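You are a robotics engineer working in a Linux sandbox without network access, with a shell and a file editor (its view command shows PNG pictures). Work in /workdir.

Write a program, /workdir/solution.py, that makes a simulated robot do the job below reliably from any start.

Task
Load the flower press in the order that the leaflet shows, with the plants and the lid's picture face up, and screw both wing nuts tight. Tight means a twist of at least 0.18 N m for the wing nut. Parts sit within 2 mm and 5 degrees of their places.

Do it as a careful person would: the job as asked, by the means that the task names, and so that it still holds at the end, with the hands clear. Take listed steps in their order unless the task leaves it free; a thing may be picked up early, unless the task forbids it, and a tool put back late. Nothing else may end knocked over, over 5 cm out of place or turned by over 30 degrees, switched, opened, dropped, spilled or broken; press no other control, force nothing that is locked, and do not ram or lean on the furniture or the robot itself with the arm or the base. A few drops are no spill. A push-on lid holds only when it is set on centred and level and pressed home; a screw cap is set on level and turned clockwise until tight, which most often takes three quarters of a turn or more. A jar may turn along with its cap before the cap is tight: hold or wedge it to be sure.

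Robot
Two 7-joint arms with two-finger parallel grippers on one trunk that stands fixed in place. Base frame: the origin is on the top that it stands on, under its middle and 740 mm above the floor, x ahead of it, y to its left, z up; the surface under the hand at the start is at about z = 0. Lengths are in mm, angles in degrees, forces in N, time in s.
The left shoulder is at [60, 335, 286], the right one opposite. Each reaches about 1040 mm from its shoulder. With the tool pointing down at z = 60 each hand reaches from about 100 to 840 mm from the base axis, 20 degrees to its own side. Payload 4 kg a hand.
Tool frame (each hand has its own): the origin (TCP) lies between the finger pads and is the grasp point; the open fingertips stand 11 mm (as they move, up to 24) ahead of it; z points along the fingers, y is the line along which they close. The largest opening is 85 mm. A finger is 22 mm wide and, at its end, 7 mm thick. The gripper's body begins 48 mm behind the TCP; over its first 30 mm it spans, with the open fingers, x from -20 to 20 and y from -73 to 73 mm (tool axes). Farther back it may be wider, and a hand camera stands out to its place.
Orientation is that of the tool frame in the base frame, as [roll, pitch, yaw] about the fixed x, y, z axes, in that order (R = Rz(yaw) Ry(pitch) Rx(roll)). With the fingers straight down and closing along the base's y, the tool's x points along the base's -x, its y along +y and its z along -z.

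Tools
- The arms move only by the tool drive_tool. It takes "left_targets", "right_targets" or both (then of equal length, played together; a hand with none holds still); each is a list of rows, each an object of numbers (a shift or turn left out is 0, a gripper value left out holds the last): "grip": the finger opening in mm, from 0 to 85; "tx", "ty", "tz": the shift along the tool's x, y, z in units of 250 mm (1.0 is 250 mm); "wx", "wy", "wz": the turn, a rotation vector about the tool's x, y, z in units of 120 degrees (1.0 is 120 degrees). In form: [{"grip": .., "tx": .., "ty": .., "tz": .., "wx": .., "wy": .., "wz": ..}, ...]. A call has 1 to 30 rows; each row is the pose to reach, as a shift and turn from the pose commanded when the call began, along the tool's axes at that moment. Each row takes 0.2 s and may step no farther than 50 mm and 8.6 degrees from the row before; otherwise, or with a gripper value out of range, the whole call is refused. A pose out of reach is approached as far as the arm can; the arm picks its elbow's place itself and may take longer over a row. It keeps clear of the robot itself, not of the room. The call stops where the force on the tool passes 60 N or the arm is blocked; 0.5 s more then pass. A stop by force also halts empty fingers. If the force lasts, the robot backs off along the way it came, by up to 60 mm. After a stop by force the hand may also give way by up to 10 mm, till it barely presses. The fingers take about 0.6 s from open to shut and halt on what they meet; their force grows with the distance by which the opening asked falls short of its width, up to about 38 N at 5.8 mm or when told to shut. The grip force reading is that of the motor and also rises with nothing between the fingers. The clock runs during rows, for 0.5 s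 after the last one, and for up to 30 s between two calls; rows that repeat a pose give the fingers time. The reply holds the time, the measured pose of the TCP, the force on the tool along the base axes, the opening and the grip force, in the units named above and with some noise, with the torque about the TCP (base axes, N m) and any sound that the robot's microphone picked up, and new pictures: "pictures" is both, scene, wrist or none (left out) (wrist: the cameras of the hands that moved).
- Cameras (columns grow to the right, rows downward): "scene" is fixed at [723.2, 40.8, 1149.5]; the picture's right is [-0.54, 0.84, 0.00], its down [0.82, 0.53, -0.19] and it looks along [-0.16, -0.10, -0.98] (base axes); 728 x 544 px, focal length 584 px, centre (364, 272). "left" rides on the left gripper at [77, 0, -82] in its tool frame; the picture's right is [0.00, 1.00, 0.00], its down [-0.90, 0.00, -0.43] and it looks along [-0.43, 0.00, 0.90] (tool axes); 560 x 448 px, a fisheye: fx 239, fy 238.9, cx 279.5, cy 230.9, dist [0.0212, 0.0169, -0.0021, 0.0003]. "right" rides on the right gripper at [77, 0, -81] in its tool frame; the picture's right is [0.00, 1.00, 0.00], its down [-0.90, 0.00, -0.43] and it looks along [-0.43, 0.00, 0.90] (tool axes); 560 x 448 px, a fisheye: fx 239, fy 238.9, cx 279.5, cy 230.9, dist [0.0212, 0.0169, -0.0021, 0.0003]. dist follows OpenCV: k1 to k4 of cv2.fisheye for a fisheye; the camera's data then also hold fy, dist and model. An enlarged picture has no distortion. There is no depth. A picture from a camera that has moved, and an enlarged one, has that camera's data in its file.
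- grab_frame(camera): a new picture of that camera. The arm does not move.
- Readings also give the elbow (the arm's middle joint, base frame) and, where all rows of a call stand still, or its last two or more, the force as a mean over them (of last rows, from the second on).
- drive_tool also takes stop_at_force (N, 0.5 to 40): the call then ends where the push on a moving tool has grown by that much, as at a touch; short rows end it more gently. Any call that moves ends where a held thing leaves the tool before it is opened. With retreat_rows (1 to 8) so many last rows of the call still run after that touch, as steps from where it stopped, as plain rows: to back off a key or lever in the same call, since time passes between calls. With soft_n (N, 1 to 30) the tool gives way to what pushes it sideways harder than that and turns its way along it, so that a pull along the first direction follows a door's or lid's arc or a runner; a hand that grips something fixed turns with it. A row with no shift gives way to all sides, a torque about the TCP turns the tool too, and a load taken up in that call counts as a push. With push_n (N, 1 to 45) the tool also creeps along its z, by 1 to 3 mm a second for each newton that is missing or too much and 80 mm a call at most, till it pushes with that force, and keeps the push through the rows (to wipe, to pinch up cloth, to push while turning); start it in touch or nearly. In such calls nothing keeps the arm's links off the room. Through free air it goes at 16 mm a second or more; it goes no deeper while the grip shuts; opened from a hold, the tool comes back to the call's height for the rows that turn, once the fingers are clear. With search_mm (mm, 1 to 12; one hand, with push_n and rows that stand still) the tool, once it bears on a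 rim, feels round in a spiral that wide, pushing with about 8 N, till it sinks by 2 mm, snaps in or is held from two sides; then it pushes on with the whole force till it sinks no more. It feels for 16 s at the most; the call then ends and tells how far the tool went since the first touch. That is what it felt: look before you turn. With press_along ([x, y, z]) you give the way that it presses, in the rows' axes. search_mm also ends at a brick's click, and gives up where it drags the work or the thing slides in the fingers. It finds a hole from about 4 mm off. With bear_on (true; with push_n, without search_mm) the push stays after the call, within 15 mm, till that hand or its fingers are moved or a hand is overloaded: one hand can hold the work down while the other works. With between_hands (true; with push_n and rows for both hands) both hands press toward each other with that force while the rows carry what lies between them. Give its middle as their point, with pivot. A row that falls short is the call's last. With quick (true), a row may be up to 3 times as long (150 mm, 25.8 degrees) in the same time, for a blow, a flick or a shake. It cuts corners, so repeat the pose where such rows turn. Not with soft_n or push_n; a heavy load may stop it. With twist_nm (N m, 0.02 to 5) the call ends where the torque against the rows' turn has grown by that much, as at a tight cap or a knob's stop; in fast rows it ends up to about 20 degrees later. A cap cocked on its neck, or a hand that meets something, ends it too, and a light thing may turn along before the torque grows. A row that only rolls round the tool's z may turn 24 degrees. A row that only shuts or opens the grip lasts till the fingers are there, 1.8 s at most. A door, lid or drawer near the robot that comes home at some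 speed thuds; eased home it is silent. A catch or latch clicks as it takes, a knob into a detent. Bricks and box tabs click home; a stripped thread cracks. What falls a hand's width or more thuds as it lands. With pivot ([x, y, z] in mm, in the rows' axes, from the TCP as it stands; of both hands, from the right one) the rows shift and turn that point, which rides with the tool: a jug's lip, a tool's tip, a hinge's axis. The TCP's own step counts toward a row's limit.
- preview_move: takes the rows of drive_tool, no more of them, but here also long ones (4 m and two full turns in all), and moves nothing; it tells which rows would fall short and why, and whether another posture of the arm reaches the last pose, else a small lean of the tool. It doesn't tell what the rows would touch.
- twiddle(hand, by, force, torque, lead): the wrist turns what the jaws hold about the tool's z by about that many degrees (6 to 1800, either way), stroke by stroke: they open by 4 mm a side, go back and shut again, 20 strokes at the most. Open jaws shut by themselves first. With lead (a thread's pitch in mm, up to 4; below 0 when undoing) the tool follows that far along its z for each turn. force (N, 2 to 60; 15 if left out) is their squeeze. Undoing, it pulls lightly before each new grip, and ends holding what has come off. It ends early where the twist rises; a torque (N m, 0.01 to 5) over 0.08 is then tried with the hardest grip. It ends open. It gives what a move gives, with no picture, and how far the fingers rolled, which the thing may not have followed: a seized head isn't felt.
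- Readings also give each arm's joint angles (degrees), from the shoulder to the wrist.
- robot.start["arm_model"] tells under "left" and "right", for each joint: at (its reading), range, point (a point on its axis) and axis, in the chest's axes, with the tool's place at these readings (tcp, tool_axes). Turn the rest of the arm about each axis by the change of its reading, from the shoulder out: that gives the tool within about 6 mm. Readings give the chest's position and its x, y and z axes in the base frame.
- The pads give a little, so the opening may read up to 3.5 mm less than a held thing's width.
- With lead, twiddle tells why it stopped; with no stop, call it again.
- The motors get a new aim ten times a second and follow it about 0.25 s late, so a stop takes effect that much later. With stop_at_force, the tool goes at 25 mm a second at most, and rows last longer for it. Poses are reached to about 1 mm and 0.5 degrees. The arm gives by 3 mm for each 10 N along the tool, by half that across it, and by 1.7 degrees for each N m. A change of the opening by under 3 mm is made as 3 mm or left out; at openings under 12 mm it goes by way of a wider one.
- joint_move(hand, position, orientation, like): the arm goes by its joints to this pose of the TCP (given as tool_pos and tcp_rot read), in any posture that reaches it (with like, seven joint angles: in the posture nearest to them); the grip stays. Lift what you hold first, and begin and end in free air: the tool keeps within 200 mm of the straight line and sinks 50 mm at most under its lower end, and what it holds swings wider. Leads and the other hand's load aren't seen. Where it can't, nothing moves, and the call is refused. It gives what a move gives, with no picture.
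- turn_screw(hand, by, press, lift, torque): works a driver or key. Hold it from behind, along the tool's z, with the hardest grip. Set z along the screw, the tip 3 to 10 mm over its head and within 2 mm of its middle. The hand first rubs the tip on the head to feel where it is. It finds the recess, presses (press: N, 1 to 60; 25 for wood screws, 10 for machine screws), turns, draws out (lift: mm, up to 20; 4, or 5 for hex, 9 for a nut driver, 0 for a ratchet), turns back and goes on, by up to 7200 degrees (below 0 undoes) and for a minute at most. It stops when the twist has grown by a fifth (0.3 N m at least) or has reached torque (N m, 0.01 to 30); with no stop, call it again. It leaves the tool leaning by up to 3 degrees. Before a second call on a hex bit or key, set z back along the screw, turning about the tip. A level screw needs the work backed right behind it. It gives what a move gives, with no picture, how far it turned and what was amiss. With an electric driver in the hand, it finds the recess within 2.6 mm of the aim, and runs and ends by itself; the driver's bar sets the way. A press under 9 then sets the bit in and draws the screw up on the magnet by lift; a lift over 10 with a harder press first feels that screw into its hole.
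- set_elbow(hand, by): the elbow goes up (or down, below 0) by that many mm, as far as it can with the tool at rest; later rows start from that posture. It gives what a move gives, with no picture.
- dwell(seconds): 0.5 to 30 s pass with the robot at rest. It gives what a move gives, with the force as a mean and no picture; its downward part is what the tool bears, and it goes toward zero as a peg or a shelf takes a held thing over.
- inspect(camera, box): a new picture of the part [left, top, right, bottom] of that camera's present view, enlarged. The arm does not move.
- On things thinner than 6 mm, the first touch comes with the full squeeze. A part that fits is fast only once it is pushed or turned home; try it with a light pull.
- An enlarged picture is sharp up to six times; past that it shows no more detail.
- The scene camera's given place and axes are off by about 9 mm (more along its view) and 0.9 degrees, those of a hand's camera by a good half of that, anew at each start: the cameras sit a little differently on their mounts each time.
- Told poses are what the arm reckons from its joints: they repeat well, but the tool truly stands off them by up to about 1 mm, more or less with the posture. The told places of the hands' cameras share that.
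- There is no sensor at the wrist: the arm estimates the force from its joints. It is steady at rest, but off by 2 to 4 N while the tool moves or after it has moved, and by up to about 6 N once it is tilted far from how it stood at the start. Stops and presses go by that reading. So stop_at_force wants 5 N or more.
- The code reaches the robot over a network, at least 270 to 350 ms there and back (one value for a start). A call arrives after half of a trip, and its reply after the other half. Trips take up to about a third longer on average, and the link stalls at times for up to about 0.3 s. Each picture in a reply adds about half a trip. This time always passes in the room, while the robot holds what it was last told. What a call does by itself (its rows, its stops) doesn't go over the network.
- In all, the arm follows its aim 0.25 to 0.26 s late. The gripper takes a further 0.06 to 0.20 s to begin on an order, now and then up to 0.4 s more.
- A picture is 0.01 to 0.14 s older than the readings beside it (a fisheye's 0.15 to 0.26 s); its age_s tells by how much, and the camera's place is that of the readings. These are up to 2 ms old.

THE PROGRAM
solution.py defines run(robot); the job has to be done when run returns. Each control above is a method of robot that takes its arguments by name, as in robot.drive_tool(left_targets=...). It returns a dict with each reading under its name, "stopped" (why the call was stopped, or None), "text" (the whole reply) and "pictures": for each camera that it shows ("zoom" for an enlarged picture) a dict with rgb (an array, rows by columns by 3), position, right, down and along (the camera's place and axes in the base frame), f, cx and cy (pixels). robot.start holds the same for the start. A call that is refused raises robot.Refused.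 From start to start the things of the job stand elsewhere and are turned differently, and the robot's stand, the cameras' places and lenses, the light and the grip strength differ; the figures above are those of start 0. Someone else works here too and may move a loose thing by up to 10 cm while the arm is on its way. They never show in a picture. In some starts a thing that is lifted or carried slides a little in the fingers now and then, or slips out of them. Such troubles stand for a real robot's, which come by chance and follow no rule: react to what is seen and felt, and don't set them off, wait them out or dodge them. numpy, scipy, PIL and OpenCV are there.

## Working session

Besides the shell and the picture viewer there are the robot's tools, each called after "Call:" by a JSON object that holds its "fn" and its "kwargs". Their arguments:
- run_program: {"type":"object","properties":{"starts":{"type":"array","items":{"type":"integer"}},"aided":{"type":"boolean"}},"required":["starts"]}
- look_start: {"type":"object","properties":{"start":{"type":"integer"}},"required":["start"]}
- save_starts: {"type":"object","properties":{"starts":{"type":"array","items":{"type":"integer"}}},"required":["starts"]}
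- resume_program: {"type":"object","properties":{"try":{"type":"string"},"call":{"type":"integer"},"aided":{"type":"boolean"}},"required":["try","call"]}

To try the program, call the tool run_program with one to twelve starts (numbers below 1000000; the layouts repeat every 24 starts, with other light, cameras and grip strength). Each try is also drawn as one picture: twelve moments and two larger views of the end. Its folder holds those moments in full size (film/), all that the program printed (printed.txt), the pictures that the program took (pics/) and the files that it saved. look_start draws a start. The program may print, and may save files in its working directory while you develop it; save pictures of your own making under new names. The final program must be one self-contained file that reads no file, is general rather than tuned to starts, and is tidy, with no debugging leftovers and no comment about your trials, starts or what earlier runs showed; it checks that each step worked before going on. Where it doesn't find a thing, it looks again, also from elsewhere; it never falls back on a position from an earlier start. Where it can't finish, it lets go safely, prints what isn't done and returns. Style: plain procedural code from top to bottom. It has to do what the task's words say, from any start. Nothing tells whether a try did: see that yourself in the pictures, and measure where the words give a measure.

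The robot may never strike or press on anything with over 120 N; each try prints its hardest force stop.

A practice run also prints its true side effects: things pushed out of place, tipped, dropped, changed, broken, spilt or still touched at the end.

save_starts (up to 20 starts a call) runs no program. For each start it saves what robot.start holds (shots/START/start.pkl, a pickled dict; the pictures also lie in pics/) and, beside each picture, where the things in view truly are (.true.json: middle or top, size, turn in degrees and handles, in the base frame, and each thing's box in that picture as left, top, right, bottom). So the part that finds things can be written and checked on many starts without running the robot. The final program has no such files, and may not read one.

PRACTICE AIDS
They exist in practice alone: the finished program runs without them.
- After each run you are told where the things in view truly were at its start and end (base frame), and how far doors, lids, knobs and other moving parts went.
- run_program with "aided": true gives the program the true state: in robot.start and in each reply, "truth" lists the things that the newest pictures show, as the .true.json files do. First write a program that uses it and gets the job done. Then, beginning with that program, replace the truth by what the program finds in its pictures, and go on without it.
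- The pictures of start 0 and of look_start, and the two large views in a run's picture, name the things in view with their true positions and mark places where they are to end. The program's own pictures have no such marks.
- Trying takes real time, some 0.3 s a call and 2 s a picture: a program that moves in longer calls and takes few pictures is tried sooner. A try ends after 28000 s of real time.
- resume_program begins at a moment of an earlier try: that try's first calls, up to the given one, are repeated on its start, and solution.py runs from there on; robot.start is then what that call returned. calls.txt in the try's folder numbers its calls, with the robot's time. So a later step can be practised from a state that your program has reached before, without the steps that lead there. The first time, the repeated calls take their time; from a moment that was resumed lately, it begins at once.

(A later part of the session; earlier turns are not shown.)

Call:
{"fn": "run_program", "kwargs": {"starts": [18,100,101,102,103,104,105,106,107,108,109,110]}}

```text
start 18: the program ran to its end; ended at 1296 s after 690 calls; force stops 0; side effects: none; picture: runs/032_start18/film.png
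truly, at the start (base frame, mm): flower press base middle [477.0, -51.0, 30.0], turned 103.0 degrees; corrugated card middle [413.0, -330.0, 20.0], turned 91.0 degrees; daisy sheet middle [577.0, -328.0, 20.0], turned 91.0 degrees; blotter middle [331.0, -332.0, 20.0], turned 91.0 degrees; corrugated card middle [576.0, 208.0, 20.0], turned 88.0 degrees; fern sheet middle [412.0, 214.0, 20.0], turned 88.0 degrees; blotter middle [494.0, 211.0, 20.0], turned 88.0 degrees; corrugated card middle [495.0, -329.0, 20.0], turned 91.0 degrees; press lid middle [262.0, 234.0, 18.0], turned 9.0 degrees; brass washer middle [541.0, -461.0, 20.0], turned 91.0 degrees; brass washer middle [542.0, 342.0, 20.0], turned 88.0 degrees; wing nut middle [623.0, -479.0, 10.0], turned -104.0 degrees; wing nut middle [382.0, 343.0, 15.0], turned 78.0 degrees; daisy sheet board middle [455.0, -357.0, 11.0], turned 91.0 degrees; fern sheet board middle [454.0, 239.0, 11.0], turned 88.0 degrees; flower press leaflet middle [160.0, -33.0, 133.0], turned 89.0 degrees
truly, at the end (base frame, mm): flower press base middle [481.0, -50.0, 30.0], turned 102.0 degrees; corrugated card middle [480.0, -50.0, 26.0], turned 102.0 degrees; daisy sheet middle [481.0, -49.0, 19.0], turned 102.0 degrees; blotter middle [480.0, -50.0, 22.0], turned 102.0 degrees; corrugated card middle [481.0, -49.0, 36.0], turned 102.0 degrees; fern sheet middle [481.0, -50.0, 29.0], turned 103.0 degrees; blotter middle [481.0, -50.0, 32.0], turned 102.0 degrees; corrugated card middle [481.0, -50.0, 16.0], turned 102.0 degrees; press lid middle [481.0, -49.0, 44.0], turned -78.0 degrees; brass washer middle [498.0, -130.0, 51.0], turned 90.0 degrees; brass washer middle [463.0, 30.0, 51.0], turned 87.0 degrees; wing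 nut middle [498.0, -130.0, 62.0], turned 29.0 degrees; wing nut middle [463.0, 30.0, 62.0], turned 75.0 degrees; daisy sheet board middle [455.0, -357.0, 11.0], turned 91.0 degrees; fern sheet board middle [454.0, 239.0, 11.0], turned 88.0 degrees
The press is loaded and both wing nuts are tight.

start 100: the program ran to its end; ended at 1156 s after 630 calls; force stops 0; side effects: none; picture: runs/032_start100/film.png
truly, at the start (base frame, mm): flower press base middle [464.0, 75.0, 30.0], turned 78.0 degrees; corrugated card middle [423.0, -233.0, 20.0], turned 91.0 degrees; daisy sheet middle [587.0, -229.0, 20.0], turned 91.0 degrees; blotter middle [341.0, -234.0, 20.0], turned 91.0 degrees; corrugated card middle [578.0, 313.0, 20.0], turned 90.0 degrees; fern sheet middle [414.0, 313.0, 20.0], turned 90.0 degrees; blotter middle [496.0, 313.0, 20.0], turned 90.0 degrees; corrugated card middle [505.0, -231.0, 20.0], turned 91.0 degrees; press lid middle [260.0, 360.0, 17.0], turned 152.0 degrees; brass washer middle [552.0, -363.0, 20.0], turned 91.0 degrees; brass washer middle [540.0, 446.0, 20.0], turned 90.0 degrees; wing nut middle [521.0, -375.0, 16.0], turned -82.0 degrees; wing nut middle [385.0, 476.0, 9.0], turned 6.0 degrees; fern sheet board middle [455.0, 340.0, 11.0], turned 90.0 degrees; daisy sheet board middle [465.0, -259.0, 11.0], turned 91.0 degrees; flower press leaflet middle [174.0, 4.0, 133.0], turned 93.0 degrees
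truly, at the end (base frame, mm): flower press base middle [465.0, 74.0, 30.0], turned 78.0 degrees; corrugated card middle [465.0, 74.0, 26.0], turned 77.0 degrees; daisy sheet middle [465.0, 75.0, 19.0], turned 78.0 degrees; blotter middle [465.0, 74.0, 22.0], turned 78.0 degrees; corrugated card middle [466.0, 74.0, 36.0], turned 77.0 degrees; fern sheet middle [465.0, 74.0, 29.0], turned 78.0 degrees; blotter middle [466.0, 73.0, 32.0], turned 77.0 degrees; corrugated card middle [465.0, 74.0, 16.0], turned 78.0 degrees; press lid middle [466.0, 75.0, 44.0], turned 77.0 degrees; brass washer middle [448.0, -6.0, 51.0], turned 99.0 degrees; brass washer middle [484.0, 154.0, 51.0], turned 90.0 degrees; wing nut middle [448.0, -6.0, 62.0], turned -161.0 degrees; wing nut middle [483.0, 154.0, 62.0], turned 77.0 degrees; fern sheet board middle [456.0, 340.0, 11.0], turned 90.0 degrees; daisy sheet board middle [465.0, -259.0, 11.0], turned 91.0 degrees
The press is loaded and both wing nuts are tight.

start 101: the program ran to its end; ended at 2537 s after 1260 calls; force stops 0; side effects: none; picture: runs/032_start101/film.png
truly, at the start (base frame, mm): flower press base middle [460.0, -13.0, 30.0], turned 59.0 degrees; corrugated card middle [473.0, -270.0, 20.0], turned 94.0 degrees; daisy sheet middle [637.0, -260.0, 20.0], turned 94.0 degrees; blotter middle [391.0, -275.0, 20.0], turned 94.0 degrees; corrugated card middle [632.0, 272.0, 20.0], turned 91.0 degrees; fern sheet middle [468.0, 269.0, 20.0], turned 91.0 degrees; blotter middle [550.0, 270.0, 20.0], turned 91.0 degrees; corrugated card middle [555.0, -265.0, 20.0], turned 94.0 degrees; press lid middle [318.0, 299.0, 18.0], turned -13.0 degrees; brass washer middle [607.0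, -395.0, 20.0], turned 94.0 degrees; brass washer middle [591.0, 404.0, 20.0], turned 91.0 degrees; wing nut middle [569.0, -421.0, 16.0], turned 76.0 degrees; wing nut middle [497.0, 417.0, 15.0], turned 93.0 degrees; daisy sheet board middle [516.0, -295.0, 11.0], turned 94.0 degrees; fern sheet board middle [508.0, 296.0, 11.0], turned 91.0 degrees; flower press leaflet middle [212.0, 14.0, 133.0], turned 96.0 degrees
truly, at the end (base frame, mm): flower press base middle [452.0, -8.0, 30.0], turned 53.0 degrees; corrugated card middle [452.0, -8.0, 16.0], turned 53.0 degrees; daisy sheet middle [452.0, -8.0, 19.0], turned 53.0 degrees; corrugated card middle [452.0, -8.0, 36.0], turned 53.0 degrees; fern sheet middle [452.0, -8.0, 29.0], turned 53.0 degrees; blotter middle [452.0, -9.0, 32.0], turned 53.0 degrees; corrugated card middle [452.0, -8.0, 26.0], turned 53.0 degrees; press lid middle [452.0, -8.0, 44.0], turned -127.0 degrees; brass washer middle [403.0, -74.0, 51.0], turned 87.0 degrees; brass washer middle [501.0, 57.0, 51.0], turned 85.0 degrees; wing nut middle [403.0, -74.0, 62.0], turned 45.0 degrees; wing nut middle [501.0, 57.0, 62.0], turned 72.0 degrees; fern sheet board middle [509.0, 297.0, 11.0], turned 91.0 degrees; flower press leaflet middle [212.0, 14.0, 133.0], turned 96.0 degrees; daisy sheet board middle [516.0, -294.0, 11.0], turned 94.0 degrees
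Not done: last check of the left nut.

start 102: the program ran to its end; ended at 1530 s after 806 calls; force stops 0; side effects: none; picture: runs/032_start102/film.png
truly, at the start (base frame, mm): flower press base middle [445.0, -56.0, 30.0], turned 70.0 degrees; corrugated card middle [424.0, -327.0, 20.0], turned 96.0 degrees; daisy sheet middle [587.0, -309.0, 20.0], turned 96.0 degrees; blotter middle [342.0, -336.0, 20.0], turned 96.0 degrees; corrugated card middle [578.0, 213.0, 20.0], turned 90.0 degrees; fern sheet middle [414.0, 213.0, 20.0], turned 90.0 degrees; blotter middle [496.0, 213.0, 20.0], turned 90.0 degrees; corrugated card middle [505.0, -318.0, 20.0], turned 96.0 degrees; press lid middle [332.0, 213.0, 24.0], turned 90.0 degrees; brass washer middle [563.0, -446.0, 20.0], turned 96.0 degrees; brass washer middle [540.0, 346.0, 20.0], turned 90.0 degrees; wing nut middle [497.0, -473.0, 15.0], turned -76.0 degrees; wing nut middle [424.0, 359.0, 16.0], turned -97.0 degrees; daisy sheet board middle [467.0, -350.0, 11.0], turned 96.0 degrees; fern sheet board middle [455.0, 240.0, 11.0], turned 90.0 degrees; flower press leaflet middle [180.0, -32.0, 133.0], turned 89.0 degrees
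truly, at the end (base frame, mm): flower press base middle [451.0, -57.0, 30.0], turned 69.0 degrees; corrugated card middle [451.0, -58.0, 16.0], turned 69.0 degrees; daisy sheet middle [451.0, -58.0, 19.0], turned 69.0 degrees; blotter middle [451.0, -58.0, 22.0], turned 68.0 degrees; corrugated card middle [451.0, -58.0, 35.0], turned 69.0 degrees; fern sheet middle [451.0, -58.0, 29.0], turned 69.0 degrees; blotter middle [452.0, -57.0, 32.0], turned 68.0 degrees; corrugated card middle [451.0, -57.0, 26.0], turned 69.0 degrees; press lid middle [451.0, -58.0, 43.0], turned 69.0 degrees; brass washer middle [422.0, -133.0, 51.0], turned 99.0 degrees; brass washer middle [481.0, 19.0, 51.0], turned 88.0 degrees; wing nut middle [421.0, -133.0, 62.0], turned -37.0 degrees; wing nut middle [481.0, 19.0, 62.0], turned 39.0 degrees; daisy sheet board middle [470.0, -355.0, 11.0], turned 97.0 degrees; fern sheet board middle [455.0, 240.0, 11.0], turned 90.0 degrees
The press is loaded and both wing nuts are tight.

start 103: the program ran to its end; ended at 1318 s after 670 calls; force stops 0; side effects: none; picture: runs/032_start103/film.png
truly, at the start (base frame, mm): flower press base middle [442.0, 71.0, 30.0], turned 108.0 degrees; corrugated card middle [422.0, -234.0, 20.0], turned 88.0 degrees; daisy sheet middle [586.0, -240.0, 20.0], turned 88.0 degrees; blotter middle [340.0, -232.0, 20.0], turned 88.0 degrees; corrugated card middle [578.0, 313.0, 20.0], turned 90.0 degrees; fern sheet middle [414.0, 313.0, 20.0], turned 90.0 degrees; blotter middle [496.0, 313.0, 20.0], turned 90.0 degrees; corrugated card middle [504.0, -237.0, 20.0], turned 88.0 degrees; press lid middle [253.0, 366.0, 17.0], turned -19.0 degrees; brass washer middle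 [544.0, -372.0, 20.0], turned 88.0 degrees; brass washer middle [540.0, 446.0, 20.0], turned 90.0 degrees; wing nut middle [469.0, -369.0, 19.0], turned 178.0 degrees; wing nut middle [387.0, 458.0, 15.0], turned -147.0 degrees; daisy sheet board middle [462.0, -263.0, 11.0], turned 88.0 degrees; fern sheet board middle [455.0, 340.0, 11.0], turned 90.0 degrees; flower press leaflet middle [170.0, 32.0, 133.0], turned 90.0 degrees
truly, at the end (base frame, mm): flower press base middle [442.0, 70.0, 30.0], turned 106.0 degrees; corrugated card middle [442.0, 69.0, 16.0], turned 106.0 degrees; daisy sheet middle [442.0, 70.0, 19.0], turned 106.0 degrees; blotter middle [442.0, 70.0, 22.0], turned 105.0 degrees; corrugated card middle [442.0, 70.0, 36.0], turned 106.0 degrees; fern sheet middle [442.0, 70.0, 29.0], turned 106.0 degrees; blotter middle [443.0, 71.0, 32.0], turned 106.0 degrees; corrugated card middle [442.0, 69.0, 26.0], turned 106.0 degrees; press lid middle [442.0, 70.0, 43.0], turned -74.0 degrees; brass washer middle [465.0, -9.0, 51.0], turned 85.0 degrees; brass washer middle [420.0, 149.0, 51.0], turned 86.0 degrees; wing nut middle [465.0, -9.0, 62.0], turned -33.0 degrees; wing nut middle [420.0, 149.0, 62.0], turned -38.0 degrees; fern sheet board middle [455.0, 340.0, 11.0], turned 90.0 degrees; daisy sheet board middle [462.0, -263.0, 11.0], turned 88.0 degrees
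The press is loaded and both wing nuts are tight.

start 104: the program ran to its end; ended at 1437 s after 775 calls; force stops 0; side effects: none; picture: runs/032_start104/film.png
truly, at the start (base frame, mm): flower press base middle [466.0, -3.0, 30.0], turned 115.0 degrees; corrugated card middle [468.0, -292.0, 20.0], turned 92.0 degrees; daisy sheet middle [632.0, -288.0, 20.0], turned 92.0 degrees; blotter middle [386.0, -295.0, 20.0], turned 92.0 degrees; corrugated card middle [631.0, 259.0, 20.0], turned 88.0 degrees; fern sheet middle [467.0, 266.0, 20.0], turned 88.0 degrees; blotter middle [549.0, 263.0, 20.0], turned 88.0 degrees; corrugated card middle [550.0, -290.0, 20.0], turned 92.0 degrees; press lid middle [396.0, 267.0, 24.0], turned 88.0 degrees; brass washer middle [598.0, -422.0, 20.0], turned 92.0 degrees; brass washer middle [599.0, 394.0, 20.0], turned 88.0 degrees; wing nut middle [549.0, -421.0, 16.0], turned 41.0 degrees; wing nut middle [432.0, 415.0, 15.0], turned -21.0 degrees; fern sheet board middle [509.0, 291.0, 11.0], turned 88.0 degrees; flower press leaflet middle [214.0, -42.0, 133.0], turned 90.0 degrees; daisy sheet board middle [509.0, -318.0, 11.0], turned 92.0 degrees
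truly, at the end (base frame, mm): flower press base middle [467.0, -3.0, 30.0], turned 114.0 degrees; corrugated card middle [468.0, -3.0, 16.0], turned 114.0 degrees; daisy sheet middle [468.0, -4.0, 19.0], turned -66.0 degrees; blotter middle [468.0, -4.0, 22.0], turned 114.0 degrees; corrugated card middle [467.0, -2.0, 36.0], turned 114.0 degrees; fern sheet middle [467.0, -4.0, 29.0], turned 114.0 degrees; blotter middle [468.0, -3.0, 32.0], turned 114.0 degrees; corrugated card middle [468.0, -4.0, 26.0], turned 114.0 degrees; press lid middle [467.0, -2.0, 44.0], turned 114.0 degrees; brass washer middle [500.0, -78.0, 51.0], turned 92.0 degrees; brass washer middle [434.0, 72.0, 51.0], turned 86.0 degrees; wing nut middle [500.0, -78.0, 62.0], turned 37.0 degrees; wing nut middle [434.0, 72.0, 62.0], turned 75.0 degrees; daisy sheet board middle [510.0, -318.0, 11.0], turned 92.0 degrees; fern sheet board middle [509.0, 291.0, 11.0], turned 88.0 degrees
The press is loaded and both wing nuts are tight.

start 105: the program ran to its end; ended at 1475 s after 759 calls; force stops 0; side effects: none; picture: runs/032_start105/film.png
truly, at the start (base frame, mm): flower press base middle [480.0, -22.0, 30.0], turned 91.0 degrees; corrugated card middle [464.0, -263.0, 20.0], turned 90.0 degrees; daisy sheet middle [628.0, -263.0, 20.0], turned 90.0 degrees; blotter middle [382.0, -263.0, 20.0], turned 90.0 degrees; corrugated card middle [633.0, 265.0, 20.0], turned 93.0 degrees; fern sheet middle [469.0, 257.0, 20.0], turned 93.0 degrees; blotter middle [551.0, 261.0, 20.0], turned 93.0 degrees; corrugated card middle [546.0, -263.0, 20.0], turned 90.0 degrees; press lid middle [402.0, 205.0, 24.0], turned -97.0 degrees; brass washer middle [590.0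, -396.0, 20.0], turned 90.0 degrees; brass washer middle [589.0, 396.0, 20.0], turned 93.0 degrees; wing nut middle [481.0, -398.0, 16.0], turned 33.0 degrees; wing nut middle [492.0, 407.0, 16.0], turned 101.0 degrees; fern sheet board middle [509.0, 286.0, 11.0], turned 93.0 degrees; flower press leaflet middle [211.0, 39.0, 133.0], turned 85.0 degrees; daisy sheet board middle [505.0, -290.0, 11.0], turned 90.0 degrees
truly, at the end (base frame, mm): flower press base middle [483.0, -22.0, 30.0], turned 90.0 degrees; corrugated card middle [482.0, -22.0, 16.0], turned 90.0 degrees; daisy sheet middle [482.0, -21.0, 19.0], turned 90.0 degrees; blotter middle [482.0, -22.0, 22.0], turned 90.0 degrees; corrugated card middle [483.0, -22.0, 36.0], turned 90.0 degrees; fern sheet middle [483.0, -23.0, 29.0], turned -90.0 degrees; blotter middle [483.0, -22.0, 32.0], turned 89.0 degrees; corrugated card middle [483.0, -22.0, 26.0], turned 89.0 degrees; press lid middle [483.0, -22.0, 44.0], turned -90.0 degrees; brass washer middle [483.0, -104.0, 51.0], turned 88.0 degrees; brass washer middle [483.0, 60.0, 51.0], turned 90.0 degrees; wing nut middle [483.0, -104.0, 62.0], turned 41.0 degrees; wing nut middle [483.0, 60.0, 62.0], turned 76.0 degrees; daisy sheet board middle [505.0, -290.0, 11.0], turned 90.0 degrees; fern sheet board middle [512.0, 288.0, 11.0], turned 93.0 degrees
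The press is loaded and both wing nuts are tight.

start 106: the program ran to its end; ended at 1358 s after 712 calls; force stops 0; side effects: none; picture: runs/032_start106/film.png
truly, at the start (base frame, mm): flower press base middle [443.0, -34.0, 30.0], turned 84.0 degrees; corrugated card middle [415.0, -304.0, 20.0], turned 88.0 degrees; daisy sheet middle [579.0, -309.0, 20.0], turned 88.0 degrees; blotter middle [333.0, -301.0, 20.0], turned 88.0 degrees; corrugated card middle [585.0, 229.0, 20.0], turned 94.0 degrees; fern sheet middle [421.0, 217.0, 20.0], turned 94.0 degrees; blotter middle [503.0, 223.0, 20.0], turned 94.0 degrees; corrugated card middle [497.0, -307.0, 20.0], turned 88.0 degrees; press lid middle [340.0, 211.0, 24.0], turned 94.0 degrees; brass washer middle [537.0, -441.0, 20.0], turned 88.0 degrees; brass washer middle [538.0, 359.0, 20.0], turned 94.0 degrees; wing nut middle [462.0, -439.0, 19.0], turned 178.0 degrees; wing nut middle [461.0, 384.0, 8.0], turned 74.0 degrees; fern sheet board middle [460.0, 247.0, 11.0], turned 94.0 degrees; daisy sheet board middle [455.0, -332.0, 11.0], turned 88.0 degrees; flower press leaflet middle [168.0, -49.0, 133.0], turned 90.0 degrees
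truly, at the end (base frame, mm): flower press base middle [444.0, -34.0, 30.0], turned 82.0 degrees; corrugated card middle [444.0, -33.0, 16.0], turned 82.0 degrees; daisy sheet middle [444.0, -33.0, 19.0], turned 82.0 degrees; blotter middle [444.0, -33.0, 22.0], turned 82.0 degrees; corrugated card middle [443.0, -33.0, 36.0], turned 82.0 degrees; fern sheet middle [444.0, -34.0, 29.0], turned 82.0 degrees; blotter middle [444.0, -33.0, 32.0], turned 82.0 degrees; corrugated card middle [444.0, -33.0, 26.0], turned 82.0 degrees; press lid middle [443.0, -33.0, 44.0], turned 82.0 degrees; brass washer middle [432.0, -115.0, 51.0], turned 86.0 degrees; brass washer middle [455.0, 48.0, 51.0], turned 93.0 degrees; wing nut middle [433.0, -115.0, 62.0], turned 48.0 degrees; wing nut middle [455.0, 48.0, 62.0], turned 70.0 degrees; daisy sheet board middle [455.0, -332.0, 11.0], turned 88.0 degrees; fern sheet board middle [460.0, 247.0, 11.0], turned 94.0 degrees
The press is loaded and both wing nuts are tight.

start 107: the program ran to its end; ended at 1293 s after 683 calls; force stops 0; side effects: none; picture: runs/032_start107/film.png
truly, at the start (base frame, mm): flower press base middle [468.0, 36.0, 30.0], turned 68.0 degrees; corrugated card middle [425.0, -227.0, 20.0], turned 92.0 degrees; daisy sheet middle [589.0, -222.0, 20.0], turned 92.0 degrees; blotter middle [344.0, -230.0, 20.0], turned 92.0 degrees; corrugated card middle [576.0, 311.0, 20.0], turned 89.0 degrees; fern sheet middle [412.0, 314.0, 20.0], turned 89.0 degrees; blotter middle [494.0, 313.0, 20.0], turned 89.0 degrees; corrugated card middle [507.0, -224.0, 20.0], turned 92.0 degrees; press lid middle [255.0, 354.0, 17.0], turned 27.0 degrees; brass washer middle [556.0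, -356.0, 20.0], turned 92.0 degrees; brass washer middle [540.0, 445.0, 20.0], turned 89.0 degrees; wing nut middle [508.0, -355.0, 16.0], turned 96.0 degrees; wing nut middle [479.0, 445.0, 15.0], turned 29.0 degrees; fern sheet board middle [453.0, 340.0, 11.0], turned 89.0 degrees; daisy sheet board middle [467.0, -253.0, 11.0], turned 92.0 degrees; flower press leaflet middle [163.0, 30.0, 133.0], turned 88.0 degrees
truly, at the end (base frame, mm): flower press base middle [469.0, 34.0, 30.0], turned 66.0 degrees; corrugated card middle [468.0, 34.0, 26.0], turned 66.0 degrees; daisy sheet middle [468.0, 34.0, 19.0], turned 66.0 degrees; blotter middle [468.0, 33.0, 22.0], turned 67.0 degrees; corrugated card middle [469.0, 34.0, 36.0], turned 67.0 degrees; fern sheet middle [468.0, 34.0, 29.0], turned 66.0 degrees; blotter middle [468.0, 33.0, 32.0], turned 66.0 degrees; corrugated card middle [468.0, 34.0, 16.0], turned 67.0 degrees; press lid middle [469.0, 33.0, 44.0], turned -113.0 degrees; brass washer middle [436.0, -41.0, 51.0], turned 92.0 degrees; brass washer middle [501.0, 109.0, 51.0], turned 88.0 degrees; wing nut middle [436.0, -41.0, 62.0], turned -144.0 degrees; wing nut middle [502.0, 109.0, 62.0], turned 76.0 degrees; fern sheet board middle [453.0, 340.0, 11.0], turned 89.0 degrees; daisy sheet board middle [467.0, -253.0, 11.0], turned 92.0 degrees
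The press is loaded and both wing nuts are tight.

start 108: the program ran to its end; ended at 1254 s after 663 calls; force stops 0; side effects: none; picture: runs/032_start108/film.png
truly, at the start (base frame, mm): flower press base middle [480.0, -43.0, 30.0], turned 84.0 degrees; corrugated card middle [424.0, -319.0, 20.0], turned 91.0 degrees; daisy sheet middle [588.0, -314.0, 20.0], turned 91.0 degrees; blotter middle [342.0, -321.0, 20.0], turned 91.0 degrees; corrugated card middle [581.0, 214.0, 20.0], turned 90.0 degrees; fern sheet middle [417.0, 216.0, 20.0], turned 90.0 degrees; blotter middle [499.0, 215.0, 20.0], turned 90.0 degrees; corrugated card middle [506.0, -316.0, 20.0], turned 91.0 degrees; press lid middle [261.0, 247.0, 17.0], turned 22.0 degrees; brass washer middle [553.0, -448.0, 20.0], turned 91.0 degrees; brass washer middle [544.0, 348.0, 20.0], turned 90.0 degrees; wing nut middle [425.0, -497.0, 6.0], turned -11.0 degrees; wing nut middle [416.0, 356.0, 15.0], turned -92.0 degrees; fern sheet board middle [458.0, 242.0, 11.0], turned 90.0 degrees; daisy sheet board middle [466.0, -344.0, 11.0], turned 91.0 degrees; flower press leaflet middle [171.0, -49.0, 133.0], turned 94.0 degrees
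truly, at the end (base frame, mm): flower press base middle [482.0, -44.0, 30.0], turned 82.0 degrees; corrugated card middle [482.0, -43.0, 26.0], turned 82.0 degrees; daisy sheet middle [481.0, -45.0, 19.0], turned 82.0 degrees; blotter middle [482.0, -44.0, 22.0], turned 81.0 degrees; corrugated card middle [483.0, -44.0, 36.0], turned 82.0 degrees; fern sheet middle [483.0, -44.0, 29.0], turned 82.0 degrees; blotter middle [483.0, -44.0, 32.0], turned 82.0 degrees; corrugated card middle [483.0, -44.0, 16.0], turned 82.0 degrees; press lid middle [483.0, -44.0, 44.0], turned -98.0 degrees; brass washer middle [471.0, -125.0, 51.0], turned 101.0 degrees; brass washer middle [494.0, 37.0, 51.0], turned 89.0 degrees; wing nut middle [471.0, -125.0, 62.0], turned 32.0 degrees; wing nut middle [494.0, 38.0, 62.0], turned 77.0 degrees; daisy sheet board middle [466.0, -344.0, 11.0], turned 91.0 degrees; fern sheet board middle [458.0, 243.0, 11.0], turned 90.0 degrees
The press is loaded and both wing nuts are tight.

start 109: the program ran to its end; ended at 1219 s after 663 calls; force stops 0; side effects: none; picture: runs/032_start109/film.png
truly, at the start (base frame, mm): flower press base middle [498.0, 7.0, 30.0], turned 114.0 degrees; corrugated card middle [476.0, -254.0, 20.0], turned 85.0 degrees; daisy sheet middle [639.0, -270.0, 20.0], turned 85.0 degrees; blotter middle [394.0, -247.0, 20.0], turned 85.0 degrees; corrugated card middle [624.0, 294.0, 20.0], turned 90.0 degrees; fern sheet middle [460.0, 293.0, 20.0], turned 90.0 degrees; blotter middle [542.0, 294.0, 20.0], turned 90.0 degrees; corrugated card middle [557.0, -262.0, 20.0], turned 85.0 degrees; press lid middle [327.0, 323.0, 19.0], turned 167.0 degrees; brass washer middle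 [589.0, -399.0, 20.0], turned 85.0 degrees; brass washer middle [585.0, 427.0, 20.0], turned 90.0 degrees; wing nut middle [536.0, -401.0, 16.0], turned 56.0 degrees; wing nut middle [553.0, 422.0, 15.0], turned -56.0 degrees; daisy sheet board middle [514.0, -285.0, 11.0], turned 85.0 degrees; fern sheet board middle [501.0, 320.0, 11.0], turned 90.0 degrees; flower press leaflet middle [220.0, -40.0, 133.0], turned 89.0 degrees
truly, at the end (base frame, mm): flower press base middle [502.0, 9.0, 30.0], turned 113.0 degrees; corrugated card middle [502.0, 10.0, 16.0], turned 113.0 degrees; daisy sheet middle [502.0, 9.0, 19.0], turned 113.0 degrees; blotter middle [502.0, 9.0, 22.0], turned 113.0 degrees; corrugated card middle [501.0, 10.0, 36.0], turned 114.0 degrees; fern sheet middle [502.0, 9.0, 29.0], turned -67.0 degrees; blotter middle [503.0, 10.0, 32.0], turned 113.0 degrees; corrugated card middle [502.0, 9.0, 26.0], turned 113.0 degrees; press lid middle [502.0, 9.0, 44.0], turned 114.0 degrees; brass washer middle [535.0, -66.0, 51.0], turned 81.0 degrees; brass washer middle [469.0, 85.0, 51.0], turned 90.0 degrees; wing nut middle [534.0, -66.0, 62.0], turned -166.0 degrees; wing nut middle [469.0, 85.0, 62.0], turned 77.0 degrees; fern sheet board middle [501.0, 321.0, 11.0], turned 91.0 degrees; daisy sheet board middle [514.0, -285.0, 11.0], turned 85.0 degrees
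The press is loaded and both wing nuts are tight.

start 110: the program ran to its end; ended at 921 s after 603 calls; force stops 0; side effects: none; picture: runs/032_start110/film.png
truly, at the start (base frame, mm): flower press base middle [453.0, 89.0, 30.0], turned 121.0 degrees; corrugated card middle [414.0, -220.0, 20.0], turned 91.0 degrees; daisy sheet middle [578.0, -217.0, 20.0], turned 91.0 degrees; blotter middle [332.0, -221.0, 20.0], turned 91.0 degrees; corrugated card middle [584.0, 325.0, 20.0], turned 91.0 degrees; fern sheet middle [420.0, 322.0, 20.0], turned 91.0 degrees; blotter middle [502.0, 323.0, 20.0], turned 91.0 degrees; corrugated card middle [496.0, -218.0, 20.0], turned 91.0 degrees; press lid middle [255.0, 333.0, 17.0], turned -15.0 degrees; brass washer middle [542.0, -351.0, 20.0], turned 91.0 degrees; brass washer middle [543.0, 457.0, 20.0], turned 91.0 degrees; wing nut middle [606.0, -385.0, 6.0], turned -31.0 degrees; wing nut middle [500.0, 449.0, 15.0], turned 13.0 degrees; fern sheet board middle [460.0, 349.0, 11.0], turned 91.0 degrees; daisy sheet board middle [455.0, -246.0, 11.0], turned 91.0 degrees; flower press leaflet middle [168.0, 45.0, 133.0], turned 90.0 degrees
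truly, at the end (base frame, mm): flower press base middle [453.0, 90.0, 30.0], turned 121.0 degrees; corrugated card middle [454.0, 90.0, 16.0], turned 121.0 degrees; daisy sheet middle [454.0, 90.0, 19.0], turned 121.0 degrees; corrugated card middle [453.0, 90.0, 35.0], turned 121.0 degrees; blotter middle [453.0, 90.0, 32.0], turned 121.0 degrees; corrugated card middle [454.0, 90.0, 26.0], turned 122.0 degrees; press lid middle [453.0, 90.0, 43.0], turned -59.0 degrees; brass washer middle [542.0, -351.0, 20.0], turned 91.0 degrees; brass washer middle [411.0, 159.0, 51.0], turned 92.0 degrees; wing nut middle [606.0, -385.0, 6.0], turned -31.0 degrees; wing nut middle [500.0, 449.0, 15.0], turned 13.0 degrees; fern sheet board middle [460.0, 349.0, 11.0], turned 91.0 degrees; daisy sheet board middle [455.0, -246.0, 11.0], turned 91.0 degrees
Not done: left washer, right washer, left nut, right nut, last check of the left nut.
```

```bash
cd /workdir; ls; ls runs | tail -20; cat lg.sh sm.sh; wc -l parts/* solution.py
```

```text
lg.sh
mk.sh
parts
pics
runs
shots
sm.sh
solution.py
start0
tmp
029_start22
029_start23
029_start5
029_start6
029_start7
029_start8
030_start7
031_start7
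032_start100
032_start101
032_start102
032_start103
032_start104
032_start105
032_start106
032_start107
032_start108
032_start109
032_start110
032_start18
#!/bin/bash
cat /workdir/runs/$1/log.txt | sed 's/, /,/g; s/^   //; s/ drive//; s/stopped in row \([0-9]*\) ([a-z]* hand)/STOP\1/; s/the force on the tool changed by as much as was asked; the commanded pose.*/force/' | grep -v '^TEXT STOP' | cut -c1-${2:-220}
#!/bin/bash
# sm.sh NNN [regex]: say-lines only
./lg.sh $1 400 | grep -v '^#' | grep -E "${2:-.}" | sed 's/  */ /g; s/\[ /[/g; s/ \]/]/g' | cut -c1-${3:-130}
    47 parts/10_head.py
    61 parts/20_geom.py
   136 parts/30_motion.py
    56 parts/40_cam.py
   163 parts/45_look.py
   133 parts/50_plates.py
    89 parts/60_calib.py
    91 parts/65_press.py
   420 parts/70_stack.py
   226 parts/72_small.py
   112 parts/74_grasp.py
   117 parts/76_washer.py
   111 parts/78_nut.py
   156 parts/80_screw.py
    55 parts/90_run.py
  2015 solution.py
  3988 total
```

```bash
cd /workdir; ./lg.sh 032_start110 220 | tail -80
```

```text
[505 765s] part washer [410.13 159.95  50.09] 3.87 1.13 0.66
#506 l [411.7,160.4,104.8] [180.0,-0.1,-89.4] F[-0.1,-0.4,-0.5] M[0.07,-0.05,-0.07] w45.3/0.1 J[34,27,11,114,-8,39,72]  
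[507 772s] bolt [ 0.53 -0.18  0.  ] 0.38
#508 l [451.8,160.0,165.1] [-180.0,0.0,-164.8] F[-0.8,-2.1,-1.3] M[0.18,0.0,0.02] w85.2/0.0 J[19,25,-6,102,3,52,138]  
[510 776s]   try washer [379.06 157.87  12.  ] 0.33
[511 776s]   try washer [409.06 263.87  12.  ] 0.25
[512 776s]   try washer [493.06 264.87  12.  ] 0.21
[513 776s]   try washer [353.06 262.87  12.  ] 0.28
[514 776s]   try washer [436.06 262.87  12.  ] 0.23
[515 776s]   try washer [449.99  90.91  55.  ] 0.27
[516 776s]   try washer [408.07 156.66  55.  ] 0.65
#517 l [411.2,243.9,105.0] [-179.8,0.1,-89.8] F[1.1,-1.1,-0.1] M[0.07,0.24,0.01] w85.2/0.0 J[24,25,13,120,-9,36,85]  
#519 l [345.9,228.5,105.4] [-179.9,0.1,-89.8] F[2.0,-2.5,-0.6] M[0.28,0.26,-0.04] w85.2/0.1 J[29,19,13,130,-8,32,79]  
#521 l [476.5,229.6,105.3] [179.9,0.1,-89.7] F[-0.8,-0.7,-0.8] M[0.1,-0.07,-0.02] w85.2/0.0 J[22,31,13,107,-10,43,86]  
#523 l [411.6,173.6,105.2] [180.0,0.1,-89.8] F[0.3,-1.8,-0.6] M[0.24,0.11,-0.01] w85.2/0.1 J[33,27,12,115,-9,39,75]  
[524 794s] part washer [410.1  159.89  50.62] 3.08 1.14 0.65
#525 l [411.7,160.5,105.2] [180.0,0.1,-89.8] F[0.9,0.2,-0.2] M[-0.02,0.26,-0.07] w45.3/0.1 J[35,27,12,114,-9,39,73]  
[526 801s] bolt [ 0.38 -0.53  0.  ] 0.38
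#527 l [452.1,160.1,165.0] [-179.9,0.0,-164.8] F[-0.5,-1.8,-1.0] M[0.35,-0.09,-0.04] w85.2/0.0 J[20,25,-5,102,2,52,139]  
[529 805s]   try washer [380.04 159.84  12.  ] 0.32
[530 805s]   try washer [410.04 263.84  12.  ] 0.24
[531 805s]   try washer [493.04 263.84  12.  ] 0.24
[532 805s]   try washer [354.04 261.84  12.  ] 0.26
[533 805s]   try washer [436.04 261.84  12.  ] 0.25
[534 805s]   try washer [452.49  90.93  55.  ] 0.26
[535 805s]   try washer [409.74 157.51  55.  ] 0.63
#536 l [411.9,244.4,104.9] [-180.0,-0.1,-89.6] F[1.0,-2.0,-0.8] M[0.33,0.15,0.09] w85.2/0.1 J[24,25,14,119,-10,37,87]  
#538 l [346.8,229.1,105.2] [-180.0,0.0,-89.7] F[0.9,-1.7,-0.8] M[0.3,0.23,-0.05] w85.2/0.0 J[30,19,14,130,-9,32,80]  
#540 l [477.3,229.8,104.8] [179.9,0.0,-89.7] F[-0.3,-2.8,-1.6] M[0.41,-0.05,-0.08] w85.2/0.0 J[23,31,14,107,-11,43,86]  
#542 l [412.0,174.3,104.8] [-180.0,0.0,-89.7] F[0.1,-1.5,-0.2] M[0.16,0.09,0.0] w85.2/0.1 J[34,27,14,115,-10,39,76]  
[543 823s] part washer [409.97 159.98  50.25] 4.05 3.81 0.65
#544 l [411.7,160.3,105.1] [-180.0,0.0,-89.7] F[1.3,0.2,-0.2] M[-0.04,0.31,0.09] w45.3/0.1 J[35,28,13,114,-10,39,74]  
[545 830s] bolt [ 0.3  -0.44  0.  ] 0.4
#546 l [452.0,160.3,165.2] [-179.9,0.0,-164.8] F[-0.8,-1.2,-1.6] M[0.16,-0.1,-0.21] w85.2/0.1 J[20,25,-4,103,2,52,140]  
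[548 834s]   try washer [379.89 160.91  12.  ] 0.35
[549 834s]   try washer [409.89 263.91  12.  ] 0.25
[550 834s]   try washer [493.89 263.91  12.  ] 0.23
[551 834s]   try washer [352.89 261.91  12.  ] 0.26
[552 834s]   try washer [436.89 261.91  12.  ] 0.24
[553 834s]   try washer [450.72  89.31  55.  ] 0.27
[554 834s]   try washer [408.8  156.71  55.  ] 0.59
#555 l [411.0,243.8,105.3] [180.0,-0.1,-89.5] F[0.2,-1.4,0.0] M[0.15,0.17,-0.07] w85.2/0.1 J[25,25,15,120,-11,37,87]  
#557 l [345.9,227.8,105.9] [-179.9,-0.1,-89.6] F[1.2,-1.3,-0.5] M[0.18,0.23,-0.01] w85.2/0.0 J[31,19,14,130,-9,32,80]  
#559 l [477.2,228.7,105.3] [180.0,-0.1,-89.6] F[-0.6,-1.0,-0.7] M[0.09,-0.01,-0.06] w85.2/0.1 J[24,31,14,107,-11,43,87]  
#561 l [411.5,173.3,105.3] [180.0,0.0,-89.6] F[1.5,-0.8,-0.2] M[0.15,0.26,0.03] w85.2/0.1 J[35,27,15,115,-11,39,77]  
[562 852s] part washer [410.07 160.03  50.64] 4.12 4.01 0.65
#563 l [411.4,160.3,105.5] [180.0,-0.1,-89.6] F[0.3,-0.5,-1.7] M[0.14,0.1,-0.02] w45.3/0.0 J[37,28,15,114,-11,40,75]  
[564 859s] bolt [ 0.3  -0.27  0.  ] 0.38
#565 l [452.1,160.1,165.6] [-179.9,0.1,-164.7] F[-1.0,-2.2,-0.4] M[0.27,-0.13,-0.13] w85.2/0.1 J[21,25,-3,103,2,52,140]  
[567 863s]   try washer [409.98 264.97  12.  ] 0.24
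[568 863s]   try washer [380.98 161.97  12.  ] 0.36
[569 863s]   try washer [352.98 262.97  12.  ] 0.27
[570 863s]   try washer [489.98 266.97  12.  ] 0.24
[571 863s]   try washer [435.98 262.97  12.  ] 0.25
[572 863s]   try washer [456.51  93.48  55.  ] 0.25
[573 863s]   try washer [408.01 158.42  55.  ] 0.61
#574 l [411.8,244.0,104.5] [179.7,-0.1,-89.8] F[0.8,-2.0,-0.3] M[0.3,0.09,-0.01] w85.2/0.1 J[26,25,17,119,-12,37,89]  
#576 l [346.4,228.3,105.4] [-180.0,-0.1,-89.9] F[0.7,-0.5,-0.6] M[0.03,0.09,-0.01] w85.2/0.1 J[33,20,17,130,-11,32,82]  
#578 l [477.3,229.6,105.4] [179.9,-0.1,-89.9] F[-0.7,-1.9,-0.3] M[0.26,-0.13,-0.09] w85.2/0.1 J[25,31,16,107,-13,44,88]  
#580 l [412.2,173.9,105.5] [-180.0,0.0,-89.9] F[1.2,-1.0,-1.3] M[0.18,0.26,0.02] w85.2/0.1 J[35,27,16,115,-12,39,78]  
[581 881s] part washer [410.27 160.06  50.41] 3.44 -3.34 0.66
#582 l [412.0,160.3,105.6] [-180.0,-0.1,-89.9] F[-0.9,-0.8,-0.4] M[0.16,-0.12,-0.05] w45.3/0.1 J[37,28,16,114,-11,40,76]  
[583 888s] bolt [ 0.23 -0.35  0.  ] 0.36
#584 l [452.4,160.2,164.9] [-179.9,-0.1,-164.8] F[-0.6,-1.1,-0.6] M[0.14,-0.14,-0.01] w85.2/0.0 J[22,25,-1,102,0,52,141]  
[586 892s]   try washer [410.19 264.02  12.  ] 0.23
[587 892s]   try washer [380.19 161.02  12.  ] 0.34
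[588 892s]   try washer [494.19 265.02  12.  ] 0.24
[589 892s]   try washer [353.19 263.02  12.  ] 0.27
[590 892s]   try washer [436.19 263.02  12.  ] 0.24
[591 892s]   try washer [451.88  90.27  55.  ] 0.23
[592 892s]   try washer [409.14 156.84  55.  ] 0.62
#593 l [412.0,243.6,104.7] [-180.0,-0.1,-89.7] F[-0.4,-2.5,0.4] M[0.28,0.02,-0.09] w85.2/0.1 J[27,25,17,120,-12,37,89]  
#595 l [346.7,228.0,105.3] [-179.9,-0.1,-89.8] F[0.9,-1.5,-0.8] M[0.24,0.23,-0.05] w85.2/0.0 J[34,20,19,130,-12,32,83]  
#597 l [477.6,229.7,105.2] [-180.0,-0.1,-89.8] F[-0.2,-1.5,-0.7] M[0.21,0.03,0.02] w85.2/0.1 J[26,32,18,107,-14,44,90]  
#599 l [412.4,173.4,105.1] [-179.9,0.0,-89.8] F[1.3,-1.7,-0.9] M[0.19,0.22,-0.03] w85.2/0.1 J[37,27,18,115,-13,39,79]  
[600 910s] part washer [410.15 160.04  50.41] 2.85 -2.16 0.65
#601 l [411.5,160.6,104.9] [-180.0,0.0,-89.8] F[1.1,-1.0,-0.6] M[0.08,0.21,-0.05] w45.3/0.0 J[38,28,18,114,-13,40,77]  
[602 917s] bolt [ 0.45 -0.44  0.  ] 0.4
#603 l [440.5,450.5,230.9] [-179.9,-0.1,-109.8] F[0.1,-2.0,-1.1] M[0.3,0.07,-0.04] w45.3/0.1 J[0,17,24,102,-8,62,136]  
[603 921s] END ['left washer','right washer','left nut','right nut','last check of the left nut']
```

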